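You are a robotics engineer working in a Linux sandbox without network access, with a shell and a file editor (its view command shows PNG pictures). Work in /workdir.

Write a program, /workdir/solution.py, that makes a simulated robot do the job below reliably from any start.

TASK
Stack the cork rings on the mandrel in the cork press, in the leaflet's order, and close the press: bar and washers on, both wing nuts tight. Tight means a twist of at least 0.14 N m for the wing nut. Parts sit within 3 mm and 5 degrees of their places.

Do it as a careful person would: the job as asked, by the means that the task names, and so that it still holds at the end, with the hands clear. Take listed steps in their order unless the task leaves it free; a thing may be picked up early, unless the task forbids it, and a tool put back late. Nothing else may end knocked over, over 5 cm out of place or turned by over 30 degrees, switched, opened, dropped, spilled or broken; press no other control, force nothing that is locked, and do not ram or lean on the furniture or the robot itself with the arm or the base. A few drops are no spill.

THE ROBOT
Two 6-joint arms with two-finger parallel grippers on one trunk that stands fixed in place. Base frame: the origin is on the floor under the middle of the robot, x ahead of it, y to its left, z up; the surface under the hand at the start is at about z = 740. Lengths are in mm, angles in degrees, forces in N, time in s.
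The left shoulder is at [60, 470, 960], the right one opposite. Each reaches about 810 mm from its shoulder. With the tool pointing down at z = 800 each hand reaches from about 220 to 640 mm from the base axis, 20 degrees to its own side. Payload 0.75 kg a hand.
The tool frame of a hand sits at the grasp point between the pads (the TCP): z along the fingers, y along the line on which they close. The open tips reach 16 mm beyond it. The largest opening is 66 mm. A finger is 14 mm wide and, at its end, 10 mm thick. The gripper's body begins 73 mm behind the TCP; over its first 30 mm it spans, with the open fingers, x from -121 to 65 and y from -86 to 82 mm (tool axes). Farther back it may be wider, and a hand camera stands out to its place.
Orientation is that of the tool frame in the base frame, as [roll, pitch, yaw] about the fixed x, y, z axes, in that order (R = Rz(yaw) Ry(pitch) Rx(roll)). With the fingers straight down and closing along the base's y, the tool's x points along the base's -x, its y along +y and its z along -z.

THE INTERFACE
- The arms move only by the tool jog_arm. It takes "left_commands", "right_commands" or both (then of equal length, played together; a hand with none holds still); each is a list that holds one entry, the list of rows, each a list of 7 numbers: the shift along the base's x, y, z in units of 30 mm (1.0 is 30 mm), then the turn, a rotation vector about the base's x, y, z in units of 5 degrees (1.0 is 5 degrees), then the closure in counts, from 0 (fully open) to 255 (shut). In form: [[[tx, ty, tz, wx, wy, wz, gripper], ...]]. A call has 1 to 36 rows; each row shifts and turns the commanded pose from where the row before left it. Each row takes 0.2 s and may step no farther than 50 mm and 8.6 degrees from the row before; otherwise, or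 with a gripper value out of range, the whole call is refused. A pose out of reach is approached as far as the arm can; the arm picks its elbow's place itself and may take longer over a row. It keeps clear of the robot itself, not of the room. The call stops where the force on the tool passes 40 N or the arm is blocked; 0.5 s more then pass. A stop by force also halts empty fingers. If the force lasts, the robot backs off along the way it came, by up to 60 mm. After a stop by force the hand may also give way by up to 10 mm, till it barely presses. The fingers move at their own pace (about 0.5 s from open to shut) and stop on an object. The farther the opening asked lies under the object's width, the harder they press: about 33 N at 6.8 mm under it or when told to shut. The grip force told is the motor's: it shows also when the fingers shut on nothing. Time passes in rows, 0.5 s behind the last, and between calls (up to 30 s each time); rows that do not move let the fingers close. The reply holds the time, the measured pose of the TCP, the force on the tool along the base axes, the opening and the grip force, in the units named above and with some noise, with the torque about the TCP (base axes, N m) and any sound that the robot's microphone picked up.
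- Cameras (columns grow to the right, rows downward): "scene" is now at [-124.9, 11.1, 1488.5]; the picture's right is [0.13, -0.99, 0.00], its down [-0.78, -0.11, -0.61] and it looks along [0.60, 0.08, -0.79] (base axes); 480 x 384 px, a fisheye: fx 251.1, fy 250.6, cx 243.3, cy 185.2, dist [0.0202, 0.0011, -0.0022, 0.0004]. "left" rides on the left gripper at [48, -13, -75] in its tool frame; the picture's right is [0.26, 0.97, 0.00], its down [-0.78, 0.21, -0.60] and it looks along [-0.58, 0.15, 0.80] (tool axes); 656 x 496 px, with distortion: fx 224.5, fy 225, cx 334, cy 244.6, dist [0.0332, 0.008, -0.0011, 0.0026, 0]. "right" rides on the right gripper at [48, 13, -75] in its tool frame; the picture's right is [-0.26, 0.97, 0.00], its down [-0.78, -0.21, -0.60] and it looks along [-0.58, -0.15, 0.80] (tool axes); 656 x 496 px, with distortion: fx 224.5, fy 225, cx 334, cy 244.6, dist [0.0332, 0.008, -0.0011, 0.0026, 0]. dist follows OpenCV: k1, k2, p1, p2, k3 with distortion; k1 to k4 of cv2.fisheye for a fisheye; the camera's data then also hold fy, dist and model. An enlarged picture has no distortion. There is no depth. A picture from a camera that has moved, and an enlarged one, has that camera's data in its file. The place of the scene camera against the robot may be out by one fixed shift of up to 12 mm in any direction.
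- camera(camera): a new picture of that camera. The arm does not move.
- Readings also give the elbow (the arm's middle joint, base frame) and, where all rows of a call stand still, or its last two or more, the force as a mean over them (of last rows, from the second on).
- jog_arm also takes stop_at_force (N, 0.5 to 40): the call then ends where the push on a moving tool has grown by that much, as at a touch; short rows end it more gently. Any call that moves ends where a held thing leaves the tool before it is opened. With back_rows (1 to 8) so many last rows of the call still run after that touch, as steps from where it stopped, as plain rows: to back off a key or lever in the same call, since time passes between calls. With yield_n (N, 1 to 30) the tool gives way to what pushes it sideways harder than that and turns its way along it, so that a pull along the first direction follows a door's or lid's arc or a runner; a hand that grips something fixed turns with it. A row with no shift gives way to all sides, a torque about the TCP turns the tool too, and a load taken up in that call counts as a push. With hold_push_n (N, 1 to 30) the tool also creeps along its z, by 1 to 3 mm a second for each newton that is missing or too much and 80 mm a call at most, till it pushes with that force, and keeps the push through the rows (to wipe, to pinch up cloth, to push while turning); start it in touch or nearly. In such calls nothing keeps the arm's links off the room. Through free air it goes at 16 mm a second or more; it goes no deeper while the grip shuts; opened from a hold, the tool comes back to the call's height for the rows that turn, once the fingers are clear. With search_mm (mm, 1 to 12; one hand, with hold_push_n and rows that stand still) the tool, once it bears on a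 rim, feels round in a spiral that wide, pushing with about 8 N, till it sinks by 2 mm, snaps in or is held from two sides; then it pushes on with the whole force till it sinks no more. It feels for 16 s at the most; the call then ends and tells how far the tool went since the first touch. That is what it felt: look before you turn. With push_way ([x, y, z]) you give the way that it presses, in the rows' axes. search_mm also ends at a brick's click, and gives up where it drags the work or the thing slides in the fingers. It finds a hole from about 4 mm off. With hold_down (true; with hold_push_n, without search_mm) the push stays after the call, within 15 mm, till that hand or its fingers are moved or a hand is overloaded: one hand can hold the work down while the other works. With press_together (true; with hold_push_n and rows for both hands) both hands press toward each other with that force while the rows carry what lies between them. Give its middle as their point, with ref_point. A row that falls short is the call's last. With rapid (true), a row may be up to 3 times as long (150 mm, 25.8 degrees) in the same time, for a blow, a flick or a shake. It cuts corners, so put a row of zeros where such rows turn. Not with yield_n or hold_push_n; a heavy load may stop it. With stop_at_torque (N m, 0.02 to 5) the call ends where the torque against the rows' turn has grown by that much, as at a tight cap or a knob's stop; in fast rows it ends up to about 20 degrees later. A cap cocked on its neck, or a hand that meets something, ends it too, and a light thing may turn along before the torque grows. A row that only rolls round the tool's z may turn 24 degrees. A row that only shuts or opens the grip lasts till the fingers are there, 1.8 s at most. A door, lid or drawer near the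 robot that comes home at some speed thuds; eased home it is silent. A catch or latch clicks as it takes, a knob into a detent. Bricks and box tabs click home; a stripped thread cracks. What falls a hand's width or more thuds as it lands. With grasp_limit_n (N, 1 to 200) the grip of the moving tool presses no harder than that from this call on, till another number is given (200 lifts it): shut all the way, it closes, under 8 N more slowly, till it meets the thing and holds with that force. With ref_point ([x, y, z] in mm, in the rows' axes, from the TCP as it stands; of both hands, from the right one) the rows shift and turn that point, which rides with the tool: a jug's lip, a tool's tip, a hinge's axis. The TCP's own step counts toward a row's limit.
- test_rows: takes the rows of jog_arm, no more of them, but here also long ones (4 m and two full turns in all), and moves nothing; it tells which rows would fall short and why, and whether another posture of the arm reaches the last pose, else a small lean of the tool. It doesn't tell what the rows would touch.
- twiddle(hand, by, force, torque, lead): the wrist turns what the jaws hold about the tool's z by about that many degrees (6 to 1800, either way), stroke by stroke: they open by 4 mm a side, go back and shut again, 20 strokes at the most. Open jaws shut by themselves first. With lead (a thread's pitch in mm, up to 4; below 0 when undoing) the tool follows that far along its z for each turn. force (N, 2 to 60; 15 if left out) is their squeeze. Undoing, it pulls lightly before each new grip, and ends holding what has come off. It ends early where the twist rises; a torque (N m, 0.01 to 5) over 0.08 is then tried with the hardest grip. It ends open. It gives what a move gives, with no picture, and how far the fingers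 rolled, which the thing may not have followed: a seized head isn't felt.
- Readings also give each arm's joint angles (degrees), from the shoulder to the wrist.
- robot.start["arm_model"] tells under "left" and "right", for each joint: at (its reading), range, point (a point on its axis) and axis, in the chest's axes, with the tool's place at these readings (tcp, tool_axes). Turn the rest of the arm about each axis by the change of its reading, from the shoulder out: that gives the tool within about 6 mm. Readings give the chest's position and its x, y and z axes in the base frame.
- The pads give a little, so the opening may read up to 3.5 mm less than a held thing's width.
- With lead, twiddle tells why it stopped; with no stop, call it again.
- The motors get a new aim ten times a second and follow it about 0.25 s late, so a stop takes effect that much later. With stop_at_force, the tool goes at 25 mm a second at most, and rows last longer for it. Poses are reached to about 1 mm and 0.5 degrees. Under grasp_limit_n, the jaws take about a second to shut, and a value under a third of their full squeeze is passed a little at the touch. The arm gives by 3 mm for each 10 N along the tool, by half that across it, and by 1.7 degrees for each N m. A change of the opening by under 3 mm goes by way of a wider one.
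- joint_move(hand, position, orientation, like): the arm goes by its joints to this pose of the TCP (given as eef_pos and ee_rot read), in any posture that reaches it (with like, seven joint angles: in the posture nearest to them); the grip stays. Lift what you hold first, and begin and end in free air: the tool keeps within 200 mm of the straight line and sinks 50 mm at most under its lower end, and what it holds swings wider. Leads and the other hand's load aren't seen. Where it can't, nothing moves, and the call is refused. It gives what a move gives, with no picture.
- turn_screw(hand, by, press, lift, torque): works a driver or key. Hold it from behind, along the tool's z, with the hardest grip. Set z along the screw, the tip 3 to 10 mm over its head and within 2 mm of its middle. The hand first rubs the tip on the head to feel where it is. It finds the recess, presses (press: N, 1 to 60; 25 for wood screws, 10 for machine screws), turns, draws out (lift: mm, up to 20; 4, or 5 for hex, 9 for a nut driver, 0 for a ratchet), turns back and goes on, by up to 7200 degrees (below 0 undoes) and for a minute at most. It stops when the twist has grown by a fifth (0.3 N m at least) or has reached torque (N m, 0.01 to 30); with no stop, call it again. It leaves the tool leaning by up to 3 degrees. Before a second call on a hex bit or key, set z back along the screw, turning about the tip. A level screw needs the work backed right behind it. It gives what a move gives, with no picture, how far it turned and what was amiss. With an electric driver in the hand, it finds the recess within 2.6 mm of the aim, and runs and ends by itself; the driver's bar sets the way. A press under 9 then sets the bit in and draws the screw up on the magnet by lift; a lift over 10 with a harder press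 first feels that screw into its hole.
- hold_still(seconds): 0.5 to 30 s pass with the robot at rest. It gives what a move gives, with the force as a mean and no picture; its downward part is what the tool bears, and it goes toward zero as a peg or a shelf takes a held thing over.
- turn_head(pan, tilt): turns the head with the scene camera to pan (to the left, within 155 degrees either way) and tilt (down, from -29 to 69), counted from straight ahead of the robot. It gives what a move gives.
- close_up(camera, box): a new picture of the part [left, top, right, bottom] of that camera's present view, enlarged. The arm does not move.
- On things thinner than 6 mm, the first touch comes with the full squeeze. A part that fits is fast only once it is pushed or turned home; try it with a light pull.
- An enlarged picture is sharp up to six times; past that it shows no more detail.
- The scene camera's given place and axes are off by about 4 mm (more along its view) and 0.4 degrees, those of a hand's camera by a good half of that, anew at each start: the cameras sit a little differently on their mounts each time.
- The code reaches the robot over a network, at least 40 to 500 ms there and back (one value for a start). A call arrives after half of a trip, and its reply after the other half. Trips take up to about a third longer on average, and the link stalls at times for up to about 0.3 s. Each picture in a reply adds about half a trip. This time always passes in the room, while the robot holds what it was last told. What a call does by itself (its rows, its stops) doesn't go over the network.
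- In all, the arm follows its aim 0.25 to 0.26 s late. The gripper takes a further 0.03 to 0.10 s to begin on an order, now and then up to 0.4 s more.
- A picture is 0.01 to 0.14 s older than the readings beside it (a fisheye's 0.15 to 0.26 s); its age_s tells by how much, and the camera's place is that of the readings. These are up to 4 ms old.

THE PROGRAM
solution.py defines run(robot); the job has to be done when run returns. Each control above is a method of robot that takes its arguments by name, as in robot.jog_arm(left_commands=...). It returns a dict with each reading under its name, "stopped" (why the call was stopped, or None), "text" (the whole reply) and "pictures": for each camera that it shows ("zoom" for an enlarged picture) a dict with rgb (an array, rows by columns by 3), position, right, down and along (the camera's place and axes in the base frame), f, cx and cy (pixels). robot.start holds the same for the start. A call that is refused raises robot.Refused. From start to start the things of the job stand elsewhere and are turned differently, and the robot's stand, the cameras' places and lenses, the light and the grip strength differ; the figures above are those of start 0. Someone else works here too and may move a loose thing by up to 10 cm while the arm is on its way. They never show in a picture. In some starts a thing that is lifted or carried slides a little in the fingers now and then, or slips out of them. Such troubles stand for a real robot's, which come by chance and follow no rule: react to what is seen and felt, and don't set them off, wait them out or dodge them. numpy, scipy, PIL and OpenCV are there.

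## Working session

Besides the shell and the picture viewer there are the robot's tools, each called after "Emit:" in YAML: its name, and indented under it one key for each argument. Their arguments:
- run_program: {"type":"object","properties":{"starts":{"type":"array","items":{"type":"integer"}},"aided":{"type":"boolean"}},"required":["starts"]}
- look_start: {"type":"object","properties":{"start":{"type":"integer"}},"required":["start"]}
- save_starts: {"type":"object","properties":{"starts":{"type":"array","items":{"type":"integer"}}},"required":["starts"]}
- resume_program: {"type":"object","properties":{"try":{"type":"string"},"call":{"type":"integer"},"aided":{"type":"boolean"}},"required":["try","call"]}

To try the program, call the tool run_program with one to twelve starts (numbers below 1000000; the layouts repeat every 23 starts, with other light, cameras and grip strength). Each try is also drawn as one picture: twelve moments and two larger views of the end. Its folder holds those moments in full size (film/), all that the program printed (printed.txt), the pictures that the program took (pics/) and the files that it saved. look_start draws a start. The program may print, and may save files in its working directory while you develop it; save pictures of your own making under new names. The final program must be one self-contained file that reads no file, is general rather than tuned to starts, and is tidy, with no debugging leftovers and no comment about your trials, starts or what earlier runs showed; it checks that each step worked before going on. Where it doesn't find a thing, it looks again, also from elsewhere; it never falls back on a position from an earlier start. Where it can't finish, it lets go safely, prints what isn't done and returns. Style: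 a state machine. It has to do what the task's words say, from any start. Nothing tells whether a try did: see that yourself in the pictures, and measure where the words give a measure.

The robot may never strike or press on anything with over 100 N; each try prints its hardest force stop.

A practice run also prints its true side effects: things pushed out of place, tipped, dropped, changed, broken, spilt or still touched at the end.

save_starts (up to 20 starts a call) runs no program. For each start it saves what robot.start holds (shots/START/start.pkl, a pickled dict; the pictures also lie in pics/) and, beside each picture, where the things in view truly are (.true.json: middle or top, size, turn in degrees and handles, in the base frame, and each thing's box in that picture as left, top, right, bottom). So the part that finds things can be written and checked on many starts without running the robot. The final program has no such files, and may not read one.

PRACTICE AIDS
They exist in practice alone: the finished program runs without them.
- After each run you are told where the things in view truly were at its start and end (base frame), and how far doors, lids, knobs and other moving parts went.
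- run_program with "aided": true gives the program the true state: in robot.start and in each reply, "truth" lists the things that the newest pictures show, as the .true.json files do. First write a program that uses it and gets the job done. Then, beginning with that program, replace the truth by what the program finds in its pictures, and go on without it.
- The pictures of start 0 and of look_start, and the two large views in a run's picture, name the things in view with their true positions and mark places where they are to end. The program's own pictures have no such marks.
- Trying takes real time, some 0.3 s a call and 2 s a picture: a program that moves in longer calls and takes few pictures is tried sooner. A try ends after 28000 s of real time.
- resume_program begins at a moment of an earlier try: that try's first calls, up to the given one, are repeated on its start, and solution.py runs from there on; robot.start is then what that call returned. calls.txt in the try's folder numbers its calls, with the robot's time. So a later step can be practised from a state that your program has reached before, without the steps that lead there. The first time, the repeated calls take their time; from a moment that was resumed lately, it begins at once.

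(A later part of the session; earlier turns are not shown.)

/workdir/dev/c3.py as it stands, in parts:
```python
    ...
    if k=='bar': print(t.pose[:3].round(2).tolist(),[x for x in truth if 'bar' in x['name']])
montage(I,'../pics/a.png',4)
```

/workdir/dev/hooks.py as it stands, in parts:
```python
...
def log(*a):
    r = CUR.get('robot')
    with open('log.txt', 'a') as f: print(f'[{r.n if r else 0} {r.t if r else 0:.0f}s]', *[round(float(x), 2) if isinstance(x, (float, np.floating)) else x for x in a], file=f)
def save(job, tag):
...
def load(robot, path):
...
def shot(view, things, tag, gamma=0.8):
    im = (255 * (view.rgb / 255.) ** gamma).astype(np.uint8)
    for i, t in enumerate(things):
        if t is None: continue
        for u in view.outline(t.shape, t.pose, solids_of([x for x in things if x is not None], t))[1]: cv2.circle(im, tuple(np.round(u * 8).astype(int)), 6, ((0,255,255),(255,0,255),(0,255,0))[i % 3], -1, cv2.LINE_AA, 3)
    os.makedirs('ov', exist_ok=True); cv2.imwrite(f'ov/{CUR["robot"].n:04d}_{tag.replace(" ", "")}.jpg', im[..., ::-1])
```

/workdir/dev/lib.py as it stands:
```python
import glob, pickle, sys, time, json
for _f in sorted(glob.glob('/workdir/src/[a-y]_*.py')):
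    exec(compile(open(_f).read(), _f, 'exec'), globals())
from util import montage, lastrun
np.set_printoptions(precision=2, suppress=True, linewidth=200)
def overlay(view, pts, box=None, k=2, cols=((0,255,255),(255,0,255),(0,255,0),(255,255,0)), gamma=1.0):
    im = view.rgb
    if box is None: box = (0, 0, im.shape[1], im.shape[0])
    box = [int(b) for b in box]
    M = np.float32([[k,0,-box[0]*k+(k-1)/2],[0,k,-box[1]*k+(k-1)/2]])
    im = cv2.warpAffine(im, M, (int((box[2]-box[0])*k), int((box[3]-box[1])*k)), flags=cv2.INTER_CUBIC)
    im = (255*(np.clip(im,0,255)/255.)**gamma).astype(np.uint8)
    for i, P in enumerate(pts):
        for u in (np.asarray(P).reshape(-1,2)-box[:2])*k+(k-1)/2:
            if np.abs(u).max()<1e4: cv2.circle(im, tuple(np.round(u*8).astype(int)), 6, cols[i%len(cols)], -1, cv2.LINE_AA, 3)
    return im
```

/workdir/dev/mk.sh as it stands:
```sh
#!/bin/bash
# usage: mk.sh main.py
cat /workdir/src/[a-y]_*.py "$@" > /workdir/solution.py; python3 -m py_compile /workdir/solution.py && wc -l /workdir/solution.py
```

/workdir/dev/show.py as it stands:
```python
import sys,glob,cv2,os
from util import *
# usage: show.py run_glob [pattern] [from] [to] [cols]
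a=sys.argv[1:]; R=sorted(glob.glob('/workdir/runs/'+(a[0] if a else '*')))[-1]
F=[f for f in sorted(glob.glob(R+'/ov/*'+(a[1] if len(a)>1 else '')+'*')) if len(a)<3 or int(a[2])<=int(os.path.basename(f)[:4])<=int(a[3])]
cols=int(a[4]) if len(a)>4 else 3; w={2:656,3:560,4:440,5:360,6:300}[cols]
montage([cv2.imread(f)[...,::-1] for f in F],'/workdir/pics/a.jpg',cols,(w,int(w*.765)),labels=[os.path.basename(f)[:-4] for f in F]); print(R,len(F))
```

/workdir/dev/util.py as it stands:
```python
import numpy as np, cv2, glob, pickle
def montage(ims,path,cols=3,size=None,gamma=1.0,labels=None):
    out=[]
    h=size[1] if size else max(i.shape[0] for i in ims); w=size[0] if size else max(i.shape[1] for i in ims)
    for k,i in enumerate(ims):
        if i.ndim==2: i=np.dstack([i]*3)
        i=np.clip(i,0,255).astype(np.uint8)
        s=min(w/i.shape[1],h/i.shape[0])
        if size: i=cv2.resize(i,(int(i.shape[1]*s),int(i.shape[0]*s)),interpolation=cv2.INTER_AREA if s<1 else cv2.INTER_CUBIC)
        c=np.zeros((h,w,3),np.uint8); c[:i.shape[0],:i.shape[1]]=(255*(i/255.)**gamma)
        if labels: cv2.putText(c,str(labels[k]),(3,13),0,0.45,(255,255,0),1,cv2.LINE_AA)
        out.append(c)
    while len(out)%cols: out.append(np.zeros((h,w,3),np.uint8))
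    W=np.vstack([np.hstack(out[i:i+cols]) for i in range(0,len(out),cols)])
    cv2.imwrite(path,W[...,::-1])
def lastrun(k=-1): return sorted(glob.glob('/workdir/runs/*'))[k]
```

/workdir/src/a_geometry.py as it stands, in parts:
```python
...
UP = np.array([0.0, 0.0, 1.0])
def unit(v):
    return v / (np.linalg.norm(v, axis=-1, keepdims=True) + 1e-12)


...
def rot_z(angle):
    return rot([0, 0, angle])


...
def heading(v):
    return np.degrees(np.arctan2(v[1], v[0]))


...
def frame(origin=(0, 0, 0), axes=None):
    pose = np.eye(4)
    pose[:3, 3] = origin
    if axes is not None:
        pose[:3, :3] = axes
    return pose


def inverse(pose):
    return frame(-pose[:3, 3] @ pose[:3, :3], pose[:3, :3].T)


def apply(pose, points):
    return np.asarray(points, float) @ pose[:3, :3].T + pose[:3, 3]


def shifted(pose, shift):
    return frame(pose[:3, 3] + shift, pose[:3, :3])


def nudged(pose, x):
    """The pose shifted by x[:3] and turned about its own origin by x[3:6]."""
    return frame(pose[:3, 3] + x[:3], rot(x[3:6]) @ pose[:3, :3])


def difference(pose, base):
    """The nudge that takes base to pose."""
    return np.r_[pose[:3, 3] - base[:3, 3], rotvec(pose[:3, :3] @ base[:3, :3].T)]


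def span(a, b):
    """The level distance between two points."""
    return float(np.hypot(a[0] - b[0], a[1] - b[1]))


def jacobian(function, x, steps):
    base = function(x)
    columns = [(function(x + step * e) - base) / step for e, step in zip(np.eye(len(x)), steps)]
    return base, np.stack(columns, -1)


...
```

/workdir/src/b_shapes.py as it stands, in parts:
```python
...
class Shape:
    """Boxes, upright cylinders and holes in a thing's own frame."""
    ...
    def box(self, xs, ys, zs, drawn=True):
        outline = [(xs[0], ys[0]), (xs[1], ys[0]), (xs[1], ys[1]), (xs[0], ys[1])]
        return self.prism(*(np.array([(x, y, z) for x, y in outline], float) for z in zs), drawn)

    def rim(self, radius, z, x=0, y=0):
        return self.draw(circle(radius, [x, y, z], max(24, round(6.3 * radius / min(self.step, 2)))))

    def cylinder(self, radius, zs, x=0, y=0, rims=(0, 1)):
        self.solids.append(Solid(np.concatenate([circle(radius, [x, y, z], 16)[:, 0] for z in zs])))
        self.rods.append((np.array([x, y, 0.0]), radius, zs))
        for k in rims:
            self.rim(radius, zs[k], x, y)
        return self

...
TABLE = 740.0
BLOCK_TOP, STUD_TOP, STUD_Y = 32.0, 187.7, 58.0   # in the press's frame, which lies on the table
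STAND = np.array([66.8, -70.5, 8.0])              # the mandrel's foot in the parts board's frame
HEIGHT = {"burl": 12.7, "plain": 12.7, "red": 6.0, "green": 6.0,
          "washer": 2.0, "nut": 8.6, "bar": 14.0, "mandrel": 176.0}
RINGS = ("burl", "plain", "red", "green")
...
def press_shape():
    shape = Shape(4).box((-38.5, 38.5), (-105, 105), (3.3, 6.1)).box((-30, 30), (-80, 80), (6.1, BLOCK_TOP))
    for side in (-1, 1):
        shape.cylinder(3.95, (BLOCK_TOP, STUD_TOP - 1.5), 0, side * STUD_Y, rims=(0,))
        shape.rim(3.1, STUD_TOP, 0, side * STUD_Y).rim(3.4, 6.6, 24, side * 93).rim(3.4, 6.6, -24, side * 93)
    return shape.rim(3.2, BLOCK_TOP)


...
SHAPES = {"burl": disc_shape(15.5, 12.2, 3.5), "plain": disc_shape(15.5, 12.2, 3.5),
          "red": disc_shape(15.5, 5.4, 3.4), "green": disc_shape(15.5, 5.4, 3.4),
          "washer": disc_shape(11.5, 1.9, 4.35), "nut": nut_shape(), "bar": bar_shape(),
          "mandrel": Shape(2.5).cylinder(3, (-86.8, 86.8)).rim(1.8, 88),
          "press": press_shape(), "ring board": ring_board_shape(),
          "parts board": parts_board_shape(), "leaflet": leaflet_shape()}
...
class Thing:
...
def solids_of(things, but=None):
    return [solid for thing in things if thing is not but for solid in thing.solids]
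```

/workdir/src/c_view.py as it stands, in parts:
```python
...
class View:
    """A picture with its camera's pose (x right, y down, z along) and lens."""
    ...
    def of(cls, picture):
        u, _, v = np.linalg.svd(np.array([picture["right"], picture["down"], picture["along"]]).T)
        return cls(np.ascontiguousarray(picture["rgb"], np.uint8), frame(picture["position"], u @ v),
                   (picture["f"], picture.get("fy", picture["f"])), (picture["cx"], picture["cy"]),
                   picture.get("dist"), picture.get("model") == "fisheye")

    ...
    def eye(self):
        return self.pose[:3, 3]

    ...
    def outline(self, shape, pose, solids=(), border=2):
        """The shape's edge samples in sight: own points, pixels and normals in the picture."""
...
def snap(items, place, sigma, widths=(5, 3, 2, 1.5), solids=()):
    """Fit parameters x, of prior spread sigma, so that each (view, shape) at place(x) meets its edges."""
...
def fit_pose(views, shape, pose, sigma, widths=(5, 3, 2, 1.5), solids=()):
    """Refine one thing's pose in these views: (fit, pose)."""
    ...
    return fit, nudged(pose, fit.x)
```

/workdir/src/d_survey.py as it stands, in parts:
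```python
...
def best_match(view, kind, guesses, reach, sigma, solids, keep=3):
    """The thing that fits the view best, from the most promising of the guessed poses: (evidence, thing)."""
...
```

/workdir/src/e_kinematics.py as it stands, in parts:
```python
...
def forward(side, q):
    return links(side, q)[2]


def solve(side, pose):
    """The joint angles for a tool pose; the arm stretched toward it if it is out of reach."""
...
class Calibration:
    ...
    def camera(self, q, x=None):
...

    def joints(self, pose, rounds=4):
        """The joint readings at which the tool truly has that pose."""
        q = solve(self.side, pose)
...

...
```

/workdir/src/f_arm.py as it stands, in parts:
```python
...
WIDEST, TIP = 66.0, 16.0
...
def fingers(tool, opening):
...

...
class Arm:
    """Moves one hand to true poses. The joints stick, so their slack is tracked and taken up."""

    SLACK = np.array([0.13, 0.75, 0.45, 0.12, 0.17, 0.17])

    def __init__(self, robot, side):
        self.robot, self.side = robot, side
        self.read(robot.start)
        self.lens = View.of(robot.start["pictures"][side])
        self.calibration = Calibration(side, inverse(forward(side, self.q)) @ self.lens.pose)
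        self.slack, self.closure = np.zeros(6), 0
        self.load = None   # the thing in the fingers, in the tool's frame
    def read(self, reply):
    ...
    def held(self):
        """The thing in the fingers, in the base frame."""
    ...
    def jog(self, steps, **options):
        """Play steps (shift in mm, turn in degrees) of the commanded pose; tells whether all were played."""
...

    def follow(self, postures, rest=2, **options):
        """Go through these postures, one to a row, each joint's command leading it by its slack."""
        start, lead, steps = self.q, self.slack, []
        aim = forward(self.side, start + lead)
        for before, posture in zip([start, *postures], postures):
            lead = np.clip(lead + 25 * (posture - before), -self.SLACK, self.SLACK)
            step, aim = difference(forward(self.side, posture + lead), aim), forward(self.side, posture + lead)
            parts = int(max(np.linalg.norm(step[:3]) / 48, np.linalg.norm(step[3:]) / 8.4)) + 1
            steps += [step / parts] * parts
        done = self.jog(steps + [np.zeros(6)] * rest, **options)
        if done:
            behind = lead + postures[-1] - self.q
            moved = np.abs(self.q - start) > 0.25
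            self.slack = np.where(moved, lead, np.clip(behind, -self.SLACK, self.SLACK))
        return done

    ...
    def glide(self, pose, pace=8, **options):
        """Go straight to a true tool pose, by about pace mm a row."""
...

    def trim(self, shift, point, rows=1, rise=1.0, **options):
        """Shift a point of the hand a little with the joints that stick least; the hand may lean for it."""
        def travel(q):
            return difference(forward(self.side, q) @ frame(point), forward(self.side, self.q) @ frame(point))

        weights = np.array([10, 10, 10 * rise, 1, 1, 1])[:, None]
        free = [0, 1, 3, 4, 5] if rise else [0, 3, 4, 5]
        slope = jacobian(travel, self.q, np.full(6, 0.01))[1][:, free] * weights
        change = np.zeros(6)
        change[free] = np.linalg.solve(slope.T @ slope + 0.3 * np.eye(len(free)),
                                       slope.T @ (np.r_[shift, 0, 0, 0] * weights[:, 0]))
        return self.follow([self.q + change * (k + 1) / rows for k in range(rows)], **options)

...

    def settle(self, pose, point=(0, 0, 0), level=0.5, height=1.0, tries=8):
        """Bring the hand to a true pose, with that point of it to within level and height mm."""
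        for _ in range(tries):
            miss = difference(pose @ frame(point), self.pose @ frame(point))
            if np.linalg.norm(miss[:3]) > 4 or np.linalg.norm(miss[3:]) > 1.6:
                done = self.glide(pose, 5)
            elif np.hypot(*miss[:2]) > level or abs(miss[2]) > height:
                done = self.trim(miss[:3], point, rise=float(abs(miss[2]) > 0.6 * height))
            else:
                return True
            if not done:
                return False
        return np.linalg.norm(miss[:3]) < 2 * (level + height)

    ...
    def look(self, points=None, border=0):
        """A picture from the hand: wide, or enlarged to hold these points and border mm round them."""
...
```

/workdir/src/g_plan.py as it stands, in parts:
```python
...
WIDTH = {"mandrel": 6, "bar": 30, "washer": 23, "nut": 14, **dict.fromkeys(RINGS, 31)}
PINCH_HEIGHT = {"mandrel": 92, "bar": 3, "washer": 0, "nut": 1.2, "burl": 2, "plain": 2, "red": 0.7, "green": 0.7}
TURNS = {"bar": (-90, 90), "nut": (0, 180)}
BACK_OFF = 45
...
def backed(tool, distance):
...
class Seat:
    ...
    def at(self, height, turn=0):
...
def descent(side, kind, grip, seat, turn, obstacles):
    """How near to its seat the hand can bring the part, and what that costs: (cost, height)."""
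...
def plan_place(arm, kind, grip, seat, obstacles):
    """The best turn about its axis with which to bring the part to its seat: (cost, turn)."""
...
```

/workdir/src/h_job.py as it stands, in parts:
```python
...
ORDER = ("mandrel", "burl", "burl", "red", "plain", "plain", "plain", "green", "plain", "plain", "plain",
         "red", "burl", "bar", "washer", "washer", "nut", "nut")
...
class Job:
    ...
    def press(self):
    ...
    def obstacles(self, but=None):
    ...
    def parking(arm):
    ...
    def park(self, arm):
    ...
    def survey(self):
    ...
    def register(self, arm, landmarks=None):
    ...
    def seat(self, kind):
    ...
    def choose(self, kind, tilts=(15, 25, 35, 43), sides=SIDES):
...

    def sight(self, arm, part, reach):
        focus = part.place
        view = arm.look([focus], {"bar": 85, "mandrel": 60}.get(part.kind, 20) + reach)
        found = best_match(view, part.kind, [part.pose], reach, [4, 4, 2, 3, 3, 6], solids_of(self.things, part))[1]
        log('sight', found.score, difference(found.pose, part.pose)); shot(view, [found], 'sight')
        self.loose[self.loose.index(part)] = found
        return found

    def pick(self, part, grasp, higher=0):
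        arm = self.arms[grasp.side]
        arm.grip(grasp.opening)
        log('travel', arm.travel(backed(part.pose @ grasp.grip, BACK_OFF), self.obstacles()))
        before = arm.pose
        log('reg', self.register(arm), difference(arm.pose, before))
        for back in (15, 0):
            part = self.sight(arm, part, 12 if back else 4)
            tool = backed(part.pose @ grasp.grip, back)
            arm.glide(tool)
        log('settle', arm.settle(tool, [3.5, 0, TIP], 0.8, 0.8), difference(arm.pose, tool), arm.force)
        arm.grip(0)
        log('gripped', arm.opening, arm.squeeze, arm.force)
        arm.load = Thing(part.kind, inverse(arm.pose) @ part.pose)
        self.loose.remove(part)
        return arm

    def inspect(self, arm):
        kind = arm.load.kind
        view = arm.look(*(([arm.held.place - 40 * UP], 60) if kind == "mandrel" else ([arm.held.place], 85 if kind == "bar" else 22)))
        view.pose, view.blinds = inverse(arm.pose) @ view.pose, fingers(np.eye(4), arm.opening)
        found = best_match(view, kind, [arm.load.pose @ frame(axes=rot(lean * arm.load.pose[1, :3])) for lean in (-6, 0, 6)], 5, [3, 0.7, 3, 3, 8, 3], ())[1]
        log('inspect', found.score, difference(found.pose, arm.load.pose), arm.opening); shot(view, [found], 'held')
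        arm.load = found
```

View /workdir/pics/a.jpg

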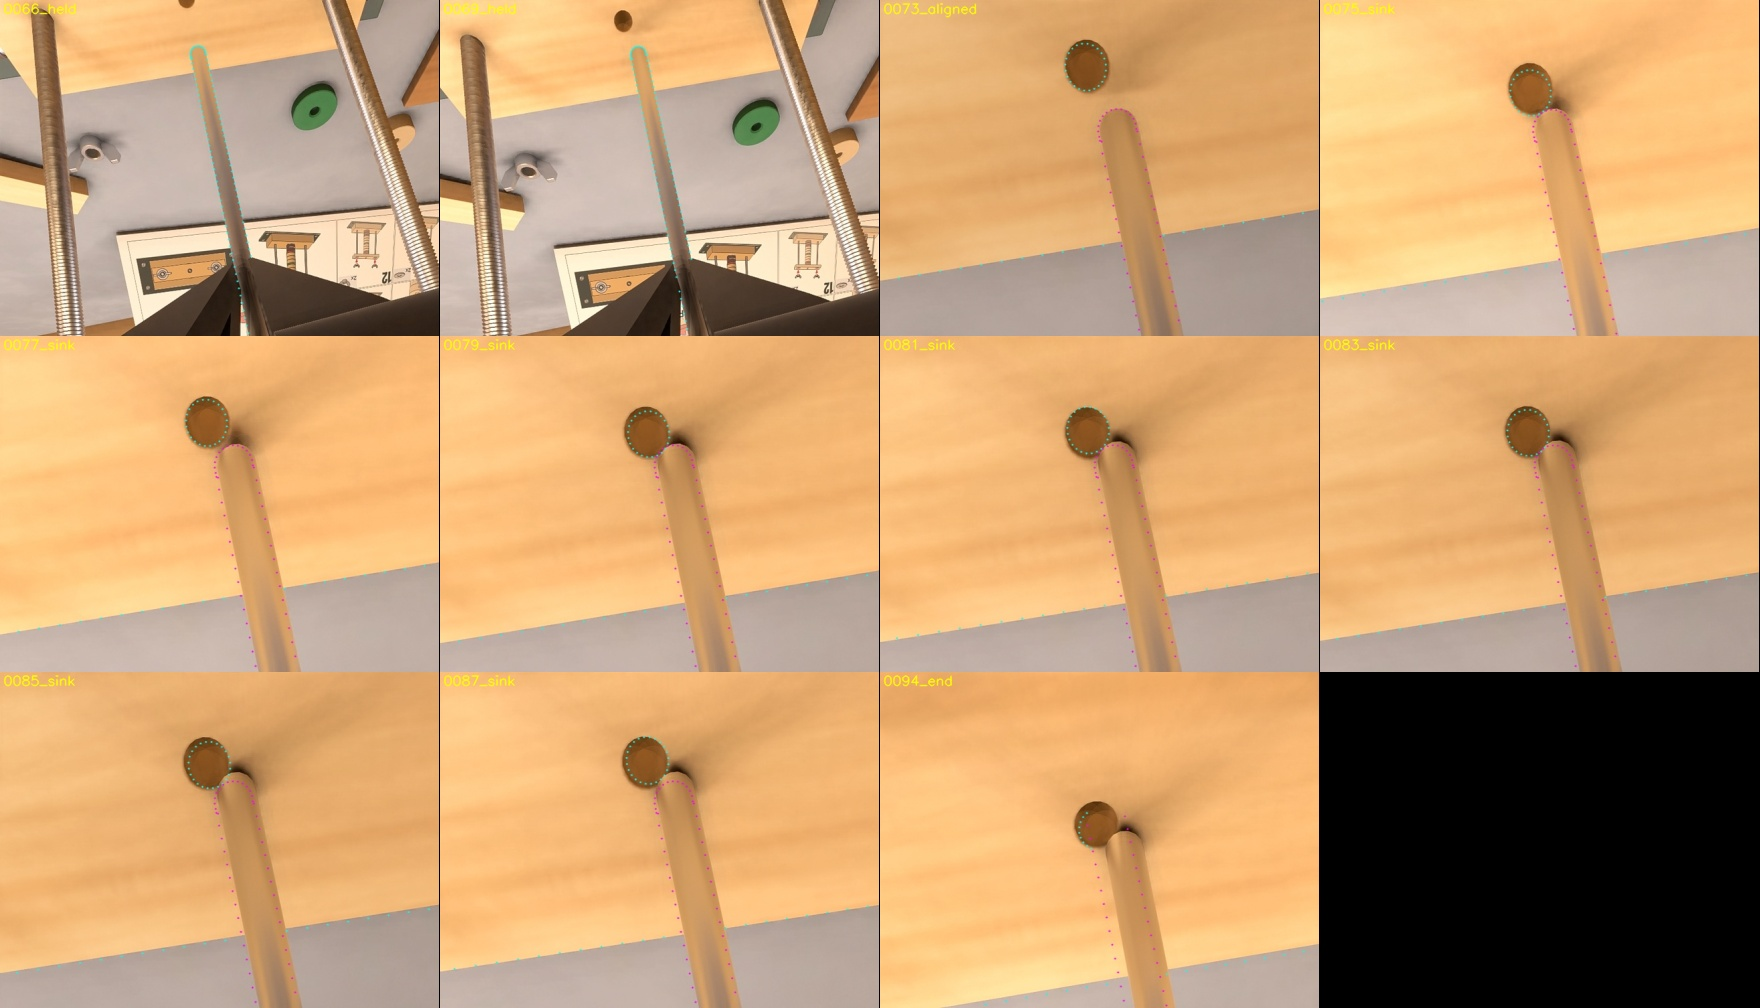

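```bash
cd /workdir; cat > dev/x4.py <<'E'
def run(robot):
    job = load(robot, '013_start1/ck/0065*'); arm = job.arms['right']; robot = job.robot
    arm.glide(shifted(arm.pose, 25 * UP)); D = []; c = arm.q.copy()
    def step(d):
        nonlocal c
        s = difference(forward(arm.side, c + d), forward(arm.side, c)); c = c + d
        arm.jog([s, np.zeros(6), np.zeros(6)]); D.append((c.copy(), arm.q.copy(), arm.force, arm.torque, np.array(robot.last['right_eef_pos']), np.array(robot.last['right_ee_rot'])))
    for d, n in (([0,.25,0,0,0,0], 8), ([0,0,.2,0,0,0], 8), ([.07,0,0,.1,.1,.1], 8)):
        for sgn in [1] * n + [-1] * (2 * n) + [1] * n: step(sgn * np.array(d))
    pickle.dump(D, open('D.pkl', 'wb'))
E
dev/mk.sh dev/hooks.py dev/x4.py
cat > dev/g7.py <<'E'
from lib import *
D=pickle.load(open(lastrun()+'/D.pkl','rb')); C,Q,F,M,P,R=map(np.array,zip(*D)); T=[]
for q,f,m in zip(Q,F,M):
    J=jacobian(lambda x:difference(forward('right',x),forward('right',q)),q,np.full(6,.01))[1]; J[:3]*=180/np.pi/1000
    T.append(J.T@np.r_[f,m])
T=np.array(T); im=np.full((900,1500,3),255,np.uint8)
for j in range(6):
    x0,y0=500*(j%3),450*(j//3); lag=C[:,j]-Q[:,j]; k=np.polyfit(lag,T[:,j],1); print(j,k,'Nm/deg; kp',k[0]*57.3,'res',np.std(T[:,j]-np.polyval(k,lag)).round(3),'tau range',T[:,j].min().round(2),T[:,j].max().round(2),'lag',lag.min().round(2),lag.max().round(2))
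    sc=200/max(np.abs(C[:,j]-C[0,j]).max(),.1)/1.2
    for Y,col in ((C[:,j]-C[0,j],(0,0,0)),(Q[:,j]-C[0,j],(0,0,255)),((T[:,j]-k[1])/k[0],(0,160,0))):
        cv2.polylines(im,[np.int32(np.c_[x0+5+np.arange(len(Y))*5,y0+225-Y*sc])],False,col,1,cv2.LINE_AA)
    cv2.putText(im,f'joint {j}',(x0+5,y0+20),0,.6,(0,0,0))
cv2.imwrite('../pics/a.png',im)
E
```

```text
1509 /workdir/solution.py
```

Emit:
resume_program:
  try: "013_start1"
  call: 65

```text
start 1: the program ran to its end; ended at 276 s after 97 calls; force stops 0; side effects: cork mandrel is still touched; picture: runs/015_start1/film.png
truly, at the start (base frame, mm): burl cork ring middle [591.0, 445.0, 746.0], turned -141.0 degrees; burl cork ring middle [327.0, 75.0, 746.0], turned 105.0 degrees; trim cork ring middle [318.0, 133.0, 743.0], turned -108.0 degrees; plain cork ring middle [270.0, 236.0, 746.0], turned -123.0 degrees; plain cork ring middle [461.0, 520.0, 746.0], turned 109.0 degrees; plain cork ring middle [340.0, 275.0, 757.0], turned -125.0 degrees; trim cork ring middle [514.0, 100.0, 743.0], turned 40.0 degrees; plain cork ring middle [424.0, 126.0, 750.0], turned -13.0 degrees; plain cork ring middle [552.0, 176.0, 746.0], turned 104.0 degrees; plain cork ring middle [319.0, 469.0, 746.0], turned -150.0 degrees; trim cork ring middle [569.0, 304.0, 743.0], turned -55.0 degrees; burl cork ring middle [474.0, 390.0, 758.0], turned 86.0 degrees; steel mandrel middle [460.0, -324.0, 836.0], turned 97.0 degrees; press bar middle [504.0, -145.0, 752.0], turned 47.0 degrees; wide washer middle [385.0, -373.0, 746.0], turned -90.0 degrees; wide washer middle [333.0, -96.0, 741.0], turned 90.0 degrees
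truly, at the end (base frame, mm): burl cork ring middle [591.0, 445.0, 746.0], turned -141.0 degrees; burl cork ring middle [327.0, 75.0, 746.0], turned 105.0 degrees; trim cork ring middle [318.0, 133.0, 743.0], turned -108.0 degrees; plain cork ring middle [270.0, 236.0, 746.0], turned -123.0 degrees; plain cork ring middle [461.0, 520.0, 746.0], turned 109.0 degrees; plain cork ring middle [340.0, 275.0, 757.0], turned -125.0 degrees; trim cork ring middle [514.0, 100.0, 743.0], turned 40.0 degrees; plain cork ring middle [424.0, 126.0, 750.0], turned -13.0 degrees; plain cork ring middle [552.0, 176.0, 746.0], turned 104.0 degrees; plain cork ring middle [319.0, 469.0, 746.0], turned -150.0 degrees; trim cork ring middle [569.0, 304.0, 743.0], turned -55.0 degrees; burl cork ring middle [474.0, 390.0, 758.0], turned 86.0 degrees; steel mandrel middle [430.0, 22.0, 917.0], turned 164.0 degrees; press bar middle [504.0, -145.0, 752.0], turned 47.0 degrees; wing nut middle [514.0, -59.0, 749.0], turned -87.0 degrees; ring board middle [425.0, 290.0, 748.0], turned -90.0 degrees
```

```bash
cd /workdir/dev; python3 g7.py
```

```text
0 [-1.69  0.11] Nm/deg; kp -96.83694331554794 res 0.574 tau range -1.29 1.26 lag -0.16 0.36
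1 [-0.94  2.01] Nm/deg; kp -53.96498206615024 res 0.747 tau range -1.54 2.92 lag -0.25 2.2
2 [-2.4   1.17] Nm/deg; kp -137.47528477965986 res 1.318 tau range -1.99 3.12 lag -0.2 1.1
3 [-0.48 -0.1 ] Nm/deg; kp -27.374582665315753 res 0.226 tau range -0.42 0.59 lag -0.7 0.1
4 [-1.31 -0.  ] Nm/deg; kp -74.79531940467616 res 0.784 tau range -1.46 1.67 lag -0.4 0.5
5 [-0.01  0.  ] Nm/deg; kp -0.6106835972949595 res 0.029 tau range -0.07 0.09 lag -0.1 1.0
```

View /workdir/pics/a.png

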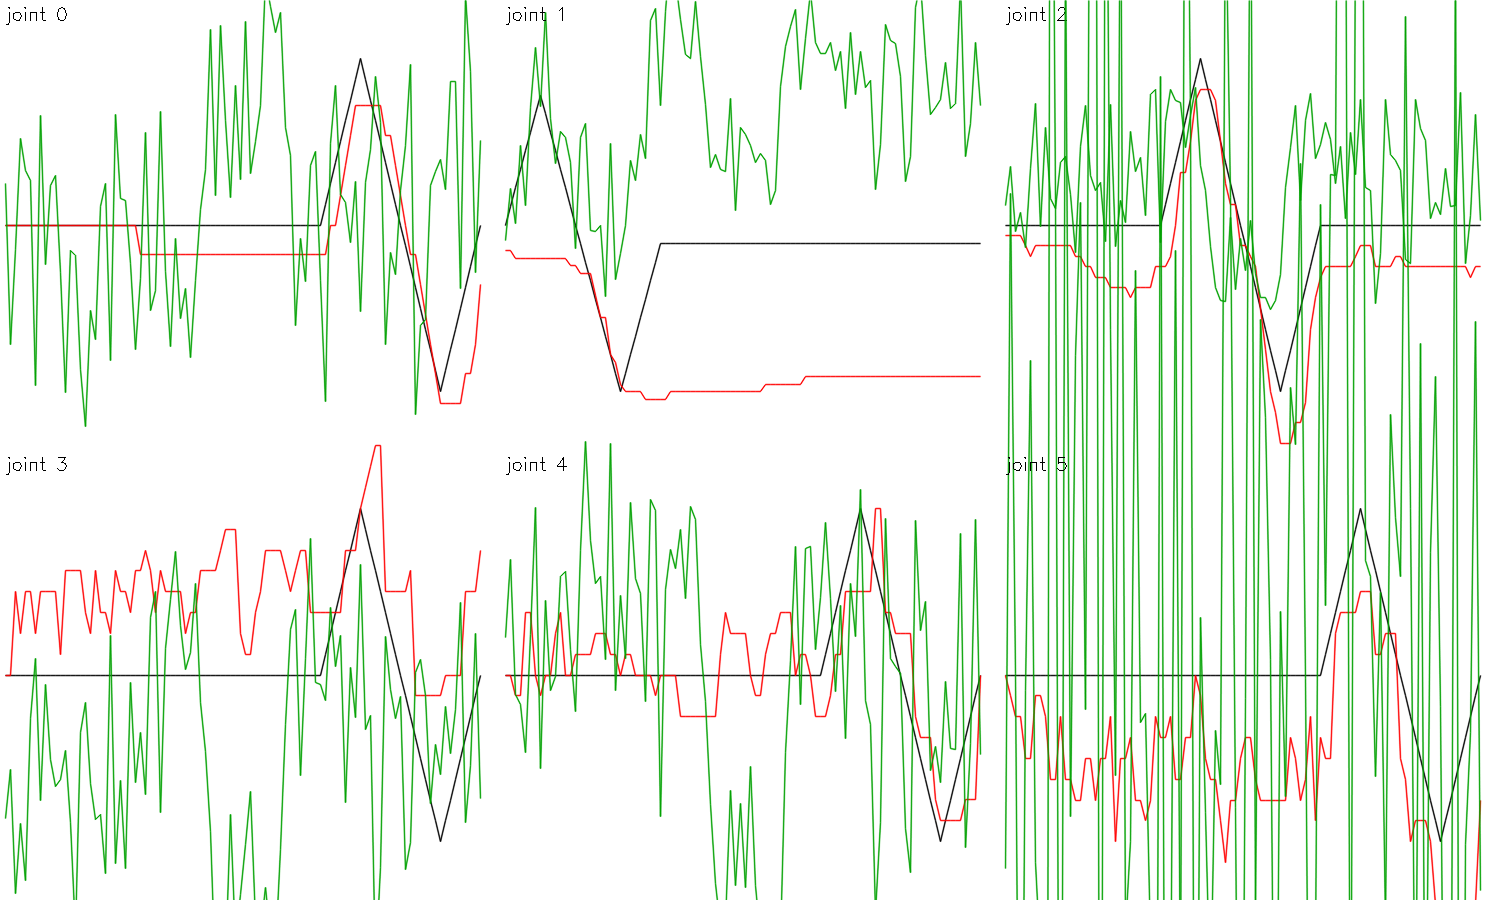

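```bash
cd /workdir
python3 - <<'E'
import pickle,glob
print([ [ (x['tilt']) for x in pickle.load(open(f,'rb'))['truth'] if 'mandrel' in x['name']] for f in glob.glob('/workdir/runs/*/survey.pkl')])
p='/workdir/src/b_shapes.py'; s=open(p).read()
s=s.replace("32.0, 187.7, 58.0 ","30.0, 185.7, 58.0 ").replace("(3.3, 6.1)).box((-30, 30), (-80, 80), (6.1, BLOCK_TOP))","(0, 4)).box((-30, 30), (-80, 80), (4, BLOCK_TOP))").replace("rim(3.4, 6.6, 24, side * 93).rim(3.4, 6.6, -24, side * 93)","rim(3.4, 4.6, 24, side * 93).rim(3.4, 4.6, -24, side * 93)").replace("shape.rim(3.2, BLOCK_TOP)","shape.rim(3.4, BLOCK_TOP)")
s=s.replace('''          "press": press_shape()''','''          "stand": Shape(2).cylinder(3, (-61, 86.8), rims=(1,)).cylinder(12.9, (-88, -61)),
          "press": press_shape()''')
open(p,'w').write(s)
p='/workdir/src/g_plan.py'; s=open(p).read()
s=s.replace('"mandrel": 92','"mandrel": 50')
open(p,'w').write(s)
p='/workdir/src/f_arm.py'; s=open(p).read()
s=s.replace("SLACK = np.array([0.13, 0.75, 0.45, 0.12, 0.17, 0.17])","SLACK = np.array([0.12, 0.85, 0.4, 0.1, 0.13, 0.13])")
s=s.replace("def follow(self, postures, rest=2, **options):","def follow(self, postures, rest=2, touch=False, **options):")
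s=s.replace('''            self.slack = np.where(moved, lead, np.clip(behind, -self.SLACK, self.SLACK))
''','''            self.slack = behind if touch else np.where(moved, lead, np.clip(behind, -self.SLACK, self.SLACK))
''')
a=s.index('    def trim(self'); b=s.index('    def settle(self')
s=s[:a]+'''    def levers(self, point, rise):
        """The joint changes that shift a point of the hand by 1 mm along each axis, sparing the sticky joints."""
        def travel(q):
            return difference(forward(self.side, q) @ frame(point), forward(self.side, self.q) @ frame(point))

        weights = np.array([10, 10, 10 * rise, 1, 1, 1])[:, None]
        free = [0, 1, 3, 4, 5] if rise else [0, 3, 4, 5]
        slope = jacobian(travel, self.q, np.full(6, 0.01))[1][:, free] * weights
        change = np.zeros((6, 3))
        change[free] = np.linalg.solve(slope.T @ slope + 0.3 * np.eye(len(free)), (slope * weights)[:3].T)
        return change

    def trim(self, shift, point, rise=False, **options):
        """Shift a point of the hand a little; the hand may lean for it."""
        return self.follow([self.q + self.levers(point, rise) @ shift], **options)

    def arc(self, point):
        """How a point of the hand moves for each degree that the shoulder alone lowers it."""
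        return apply(self.calibration.tool(self.q + np.eye(6)[1]), point) - apply(self.pose, point)

    def sink(self, depth, point, stir=0, pace=2):
        """Press a point of the hand softly down with the shoulder, stirring by up to stir mm."""
        shares = np.linspace(0, 1, 31 if stir else int(abs(depth) / pace) + 2)[1:]
        down, sideways = np.eye(6)[1] * -depth / self.arc(point)[2], self.levers(point, False)
        radii = stir * np.sqrt(np.maximum(np.sin(np.pi * shares), 0))
        return self.follow([self.q + down * share ** (0.6 if stir else 1) + sideways @ rot_z(55 * k)[:, 0] * radius
                            for k, (share, radius) in enumerate(zip(shares, radii))], touch=True)

'''+s[b:]
s=s.replace("rise=float(abs(miss[2]) > 0.6 * height))","abs(miss[2]) > 0.6 * height)")
open(p,'w').write(s)
p='/workdir/src/h_job.py'; s=open(p).read()
a=s.index('    def sight(self'); 
s=s[:a]+'''    def sight(self, arm, part, reach):
        if part.kind == "mandrel":
            view = arm.look([part.place - 60 * UP], 30 + reach)
            found = best_match(view, "stand", [frame(part.place)], reach, [4, 4, 1, 0.2, 0.2, 0], ())[1]
            found = Thing(part.kind, found.pose, found.score)
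        else:
            view = arm.look([part.place], {"bar": 85}.get(part.kind, 20) + reach)
            found = best_match(view, part.kind, [part.pose], reach, [4, 4, 2, 3, 3, 6], solids_of(self.things, part))[1]
        log('sight', found.score, difference(found.pose, part.pose), found.place); shot(view, [found], 'sight')
        self.loose[self.loose.index(part)] = found
        return found

    def pick(self, part, grasp):
        arm = self.arms[grasp.side]
        arm.grip(grasp.opening)
        log('travel', arm.travel(backed(part.pose @ grasp.grip, BACK_OFF), self.obstacles()))
        before = arm.pose
        log('reg', self.register(arm), difference(arm.pose, before))
        grip = inverse(part.pose) @ (part.pose @ grasp.grip)
        for back in (15, 0):
            old, part = part, self.sight(arm, part, 12 if back else 4)
            if part.kind not in TURNS:
                grip = frame(axes=rot_z(heading(part.pose[:3, :3].T @ old.pose[:3, 0]))) @ grip
            tool = backed(part.pose @ grip, back)
            arm.glide(tool)
        log('settle', arm.settle(tool, [3.5, 0, TIP], 0.9, 0.8), difference(arm.pose, tool), arm.force)
        arm.grip(0)
        log('gripped', arm.opening, arm.squeeze, arm.force)
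        pose = inverse(arm.pose) @ part.pose
        pose[1, 3] = 0
        arm.load = arm.taken = Thing(part.kind, pose)
        self.loose.remove(part)
        return arm

    def inspect(self, arm):
        kind, guess = arm.load.kind, arm.taken.pose
        focus = apply(arm.pose @ guess, -70 * UP if kind == "mandrel" else 0 * UP)
        view = arm.look([focus], 85 if kind == "bar" else 24)
        view.pose, view.blinds = inverse(arm.pose) @ view.pose, fingers(np.eye(4), arm.opening)
        pivot = frame([3.5, 0, 14])
        sigma = [0.3, 0.4, 0.3, 1, 1, 0.1] if kind == "mandrel" else [2, 0.5, 2, 3, 8, 3]

        def place(x):
            return [pivot @ nudged(np.eye(4), x) @ inverse(pivot) @ guess]

        fit = snap([(view, SHAPES[kind])], place, sigma, (12, 8, 5, 3, 2))
        arm.load = Thing(kind, place(fit.x)[0], fit.score)
        log('inspect', fit.score, fit.x, arm.opening); shot(view, [arm.load], 'held')
'''
open(p,'w').write(s)
E
cat > dev/x3.py <<'E'
def thread(job, arm, seat):
    kind = arm.load.kind; LOW = -HEIGHT[kind] / 2 * UP
    cost, turn = plan_place(arm, kind, inverse(arm.load.pose), seat, job.obstacles()); log('place', cost, turn)
    log(arm.travel(seat.at(seat.depth + 25, turn) @ inverse(arm.load.pose), job.obstacles()))
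    before = arm.pose; log(job.register(arm, [job.press]), difference(arm.pose, before)); job.inspect(arm); save(job, 'hover')
    if kind in RINGS:
        m = job.placed[0]; v = arm.look([apply(m.pose, 80 * UP)], 25); v.blinds += arm.held.solids; base = m.pose @ frame(-75 * UP)
        place = lambda x: [nudged(base, np.r_[0, 0, x[2], x[:2], 0]) @ frame(75 * UP)]
        fit = snap([(v, m.shape)], place, [1.2, 1.2, .05], (20, 12, 8, 5, 3, 2)); m = job.placed[0] = Thing('mandrel', place(fit.x)[0]); shot(v, [m, arm.held, job.press], 'rod')
        log('rod', fit.score, fit.x, apply(m.pose, 88 * UP) - job.press.place)
        mouth = apply(m.pose, 88 * UP)
    else: mouth = apply(seat.at(seat.depth), LOW)
    def foot(): return apply(arm.load.pose, LOW)
    def where(): return apply(arm.held.pose, LOW) - mouth
    def see(tag):
        v = arm.look([mouth, apply(arm.held.pose, LOW)], 22); shot(v, [job.press, arm.held] + job.placed[:1], tag); log(tag, where(), arm.force, arm.opening, 'tilt', arm.held.tilt, 'slack', arm.slack)
    a = arm.arc(foot()); a /= -a[2]
    goal = frame(mouth - 5 * a - LOW, seat.at(0, turn)[:3, :3]) @ inverse(arm.load.pose)
    arm.glide(shifted(goal, 2 * UP), 6)
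    for k in range(5):
        w = where(); m = -(w + w[2] * a); log('miss', m, w)
        if np.linalg.norm(m) < 0.6: break
        arm.trim(m, foot())
    see('aligned'); save(job, 'aligned')
    arm.sink(where()[2] + 10, foot()); see('sink')
    for stir in (1.5, 2.5):
        if where()[2] < -5: break
        arm.sink(where()[2] + 12, foot(), stir); see('stir')
    if where()[2] > -5: raise SystemExit
    save(job, 'entered')
    height = descent(arm.side, kind, inverse(arm.load.pose), seat, turn, job.obstacles())[1]; log('height', height)
    arm.glide(seat.at(height, turn) @ inverse(arm.load.pose), 8, touch=True); see('down')
    if height == 0:
        arm.sink(max(where()[2] + seat.depth, 0) + 10, foot()); see('home')
    save(job, 'home')
    arm.grip(WIDTH[kind] + 10); log('released', arm.force); arm.load = None; job.placed.append(Thing(kind, seat.pose))
    if kind == 'mandrel': arm.glide(backed(arm.pose, 70), 12)
    else: arm.glide(shifted(arm.pose, 60 * unit((arm.pose[:3, 2] * [-1, -1, 0])) + 30 * UP), 12)
    v = arm.look([seat.pose[:3, 3]], 50); shot(v, [job.press] + job.placed, 'after')
def run(robot):
    job = load(robot, '013_start1/ck/0044*'); robot = job.robot
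    for kind in ORDER[:4]:
        part, grasp = job.choose(kind)
        for a in job.arms.values():
            if a.side != grasp.side and span(a.pose[:3, 3], job.parking(a)[:3, 3]) > 30: job.park(a)
        arm = job.pick(part, grasp)
        arm.glide(shifted(arm.pose, (45 if kind == 'mandrel' else 25) * UP), 6); job.inspect(arm); save(job, 'lifted')
        try: thread(job, arm, job.seat(kind))
        except SystemExit: return
        save(job, 'placed')
E
dev/mk.sh dev/hooks.py dev/x3.py
```

```text
[[0], [0], [0], [0], [0], [0], [0], [0], [0], [0], [0]]
1571 /workdir/solution.py
```

Emit:
resume_program:
  try: "013_start1"
  call: 44

```text
start 1: the program ran to its end; ended at 169 s after 27 calls; force stops 0; side effects: cork mandrel is still touched; picture: runs/016_start1/film.png
truly, at the start (base frame, mm): burl cork ring middle [591.0, 445.0, 746.0], turned -141.0 degrees; burl cork ring middle [327.0, 75.0, 746.0], turned 105.0 degrees; trim cork ring middle [318.0, 133.0, 743.0], turned -108.0 degrees; plain cork ring middle [270.0, 236.0, 746.0], turned -123.0 degrees; plain cork ring middle [461.0, 520.0, 746.0], turned 109.0 degrees; plain cork ring middle [340.0, 275.0, 757.0], turned -125.0 degrees; trim cork ring middle [514.0, 100.0, 743.0], turned 40.0 degrees; plain cork ring middle [424.0, 126.0, 750.0], turned -13.0 degrees; plain cork ring middle [552.0, 176.0, 746.0], turned 104.0 degrees; plain cork ring middle [319.0, 469.0, 746.0], turned -150.0 degrees; trim cork ring middle [569.0, 304.0, 743.0], turned -55.0 degrees; burl cork ring middle [474.0, 390.0, 758.0], turned 86.0 degrees; steel mandrel middle [460.0, -324.0, 836.0], turned 97.0 degrees; press bar middle [504.0, -145.0, 752.0], turned 47.0 degrees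; wide washer middle [385.0, -373.0, 746.0], turned -90.0 degrees; wide washer middle [333.0, -96.0, 741.0], turned 90.0 degrees
truly, at the end (base frame, mm): burl cork ring middle [591.0, 445.0, 746.0], turned -141.0 degrees; burl cork ring middle [327.0, 75.0, 746.0], turned 105.0 degrees; trim cork ring middle [318.0, 133.0, 743.0], turned -108.0 degrees; plain cork ring middle [270.0, 236.0, 746.0], turned -123.0 degrees; plain cork ring middle [461.0, 520.0, 746.0], turned 109.0 degrees; plain cork ring middle [340.0, 275.0, 757.0], turned -125.0 degrees; trim cork ring middle [514.0, 100.0, 743.0], turned 40.0 degrees; plain cork ring middle [424.0, 126.0, 750.0], turned -13.0 degrees; plain cork ring middle [552.0, 176.0, 746.0], turned 104.0 degrees; plain cork ring middle [319.0, 469.0, 746.0], turned -150.0 degrees; trim cork ring middle [569.0, 304.0, 743.0], turned -55.0 degrees; burl cork ring middle [474.0, 390.0, 758.0], turned 86.0 degrees; steel mandrel middle [428.0, 26.0, 858.0], turned 5.0 degrees; press bar middle [504.0, -146.0, 752.0], turned 48.0 degrees; wing nut middle [514.0, -59.0, 749.0], turned -87.0 degrees; ring board middle [425.0, 290.0, 748.0], turned -90.0 degrees
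```

```bash
cd /workdir; cat $(ls -d runs/* | tail -1)/log.txt; python3 dev/show.py '*' '' 0 9999 6
```

```text
[44 0s] choose mandrel 1.43 ('right', 43) [ 462.07 -330.    836.03]
[47 115s] travel True
[48 115s] reg True [-1.72  1.62 -2.16 -0.16  0.71  0.49]
[49 115s] sight 0.69 [-0.01 -1.15  1.27 -0.09 -0.18 -0.  ] [ 462.05 -331.15  837.3 ]
[51 119s] sight 0.65 [ 0.12  0.35  0.63  0.07 -0.06 -0.  ] [ 462.17 -330.8   837.94]
[52 121s] settle True [-0.35 -0.23  0.24 -0.06 -0.1   0.09] [ 0.5 -0.7  2.3]
[53 123s] gripped 4.4 33.4 [ 0.6 -1.3  4.4]
[55 126s] inspect 0.46 [ 0.01  0.17 -0.16  0.08  1.25 -0.  ] 4.4
[55 126s] == checkpoint lifted
[55 126s] place 0.72 260
[58 143s] True
[59 143s] True [ 0.59  0.75  0.56  0.05 -0.07  0.03]
[60 143s] inspect 0.58 [ 0.04  0.2  -0.25  0.09  1.65 -0.  ] 4.4
[60 143s] == checkpoint hover
[61 146s] miss [-0.8 -0.2 -0. ] [1.78 2.32 8.15]
[62 147s] miss [ 0.53  0.59 -0.  ] [0.02 0.58 4.54]
[63 149s] miss [-0.06  1.26 -0.  ] [ 0.46 -0.4   3.31]
[64 150s] miss [ 0.14 -0.21 -0.  ] [0.33 1.22 3.89]
[65 150s] aligned [0.33 1.22 3.89] [-1.5 -3.4  1.5] 4.9 tilt 0.18 slack [ 0.05  0.65  0.4  -0.1  -0.13  0.05]
[65 150s] == checkpoint aligned
[67 153s] sink [1.15 2.42 2.73] [-3.1 -7.3  9. ] 4.9 tilt 0.53 slack [-0.05  1.89  0.5   0.6   0.07 -0.05]
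[69 161s] stir [3.4  4.15 3.56] [-2.8 -6.7 12.2] 4.9 tilt 1.04 slack [-0.12  1.97  0.9   0.6   0.13  0.07]
[71 169s] stir [5.06 6.75 3.35] [-2.2 -2.5 10.6] 4.9 tilt 1.66 slack [-0.22  1.94  0.8   0.9   0.33 -0.23]
/workdir/runs/016_start1 8
```

View /workdir/pics/a.jpg

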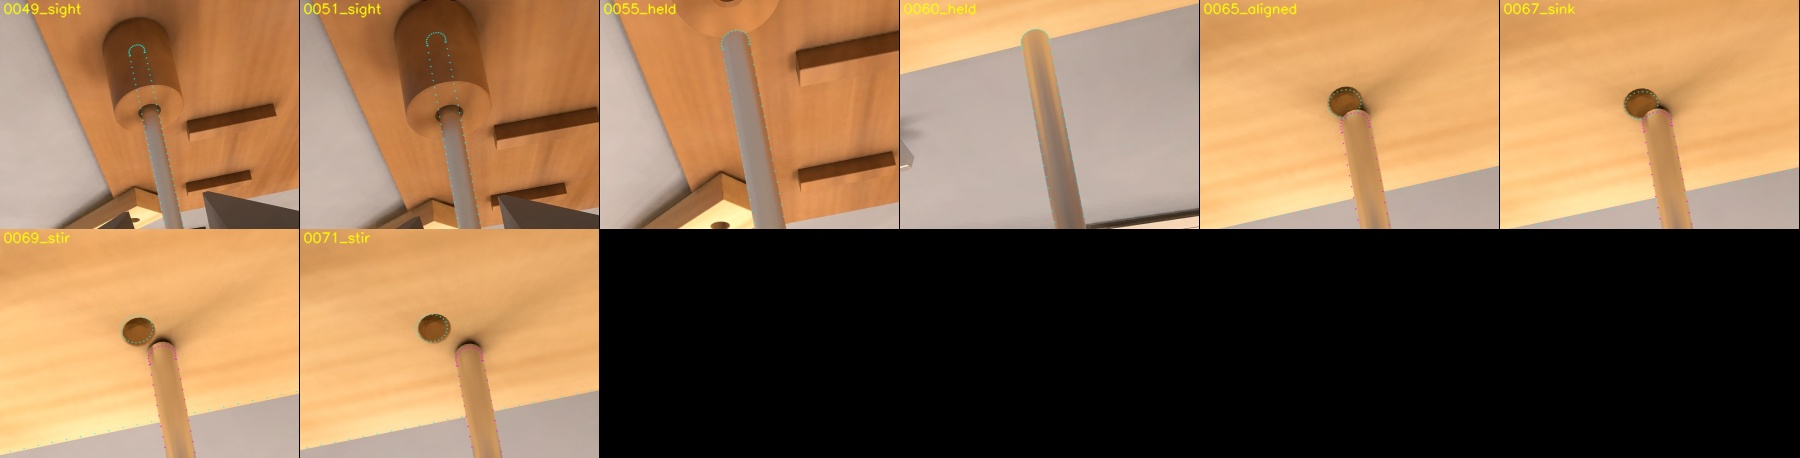

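```bash
cd /workdir/dev; export OMP_NUM_THREADS=1 OPENBLAS_NUM_THREADS=1; cat >> lib.py <<'E'
exec(open('/workdir/dev/hooks.py').read())
class _R: start={}
def ck(path): return load(_R(),path)
def pic(path):
    f=sorted(glob.glob('/workdir/runs/'+path+'*.json'))[-1]; j=json.load(open(f)); j['rgb']=cv2.imread(f[:-4]+'png')[...,::-1]; return View.of(j)
def log(*a): print(*a)
E
ls ../runs/016_start1/pics ../runs/016_start1/ck | tr '\n' ' '; cat > g8.py <<'E'
from lib import *
job=ck('016_start1/ck/0060*'); arm=job.arms['right']
F=sorted(glob.glob('/workdir/runs/016_start1/pics/*_right.json')); v=pic(F[-1][14:-5]); v.pose=arm.calibration.camera(arm.q); v.blinds=fingers(arm.pose,arm.opening)+arm.held.solids
P=job.press; fit,p=fit_pose([v],P.shape,P.pose,[5,5,5,1,1,1],(3,2,1.5)); print(fit.score,fit.x,np.sqrt(np.diag(np.linalg.inv(fit.information))))
cv2.imwrite('../pics/a.jpg',overlay(v,[v.outline(P.shape,P.pose)[1]],k=2.4)[...,::-1])
E
python3 g8.py
```

```text
../runs/016_start1/ck: 0055_lifted.pkl 0060_hover.pkl 0065_aligned.pkl  ../runs/016_start1/pics: 064_right.json 064_right.png 065_zoom.json 065_zoom.png 067_zoom.json 067_zoom.png 072_zoom.json 072_zoom.png 077_right.json 077_right.png 078_zoom.json 078_zoom.png 084_zoom.json 084_zoom.png 086_zoom.json 086_zoom.png 089_zoom.json 089_zoom.png 091_zoom.json 091_zoom.png 0.7535450618166287 [ 0.08 -0.33 -1.03  0.06 -0.19  0.2 ] [0.08 0.04 0.08 0.04 0.07 0.06]
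```

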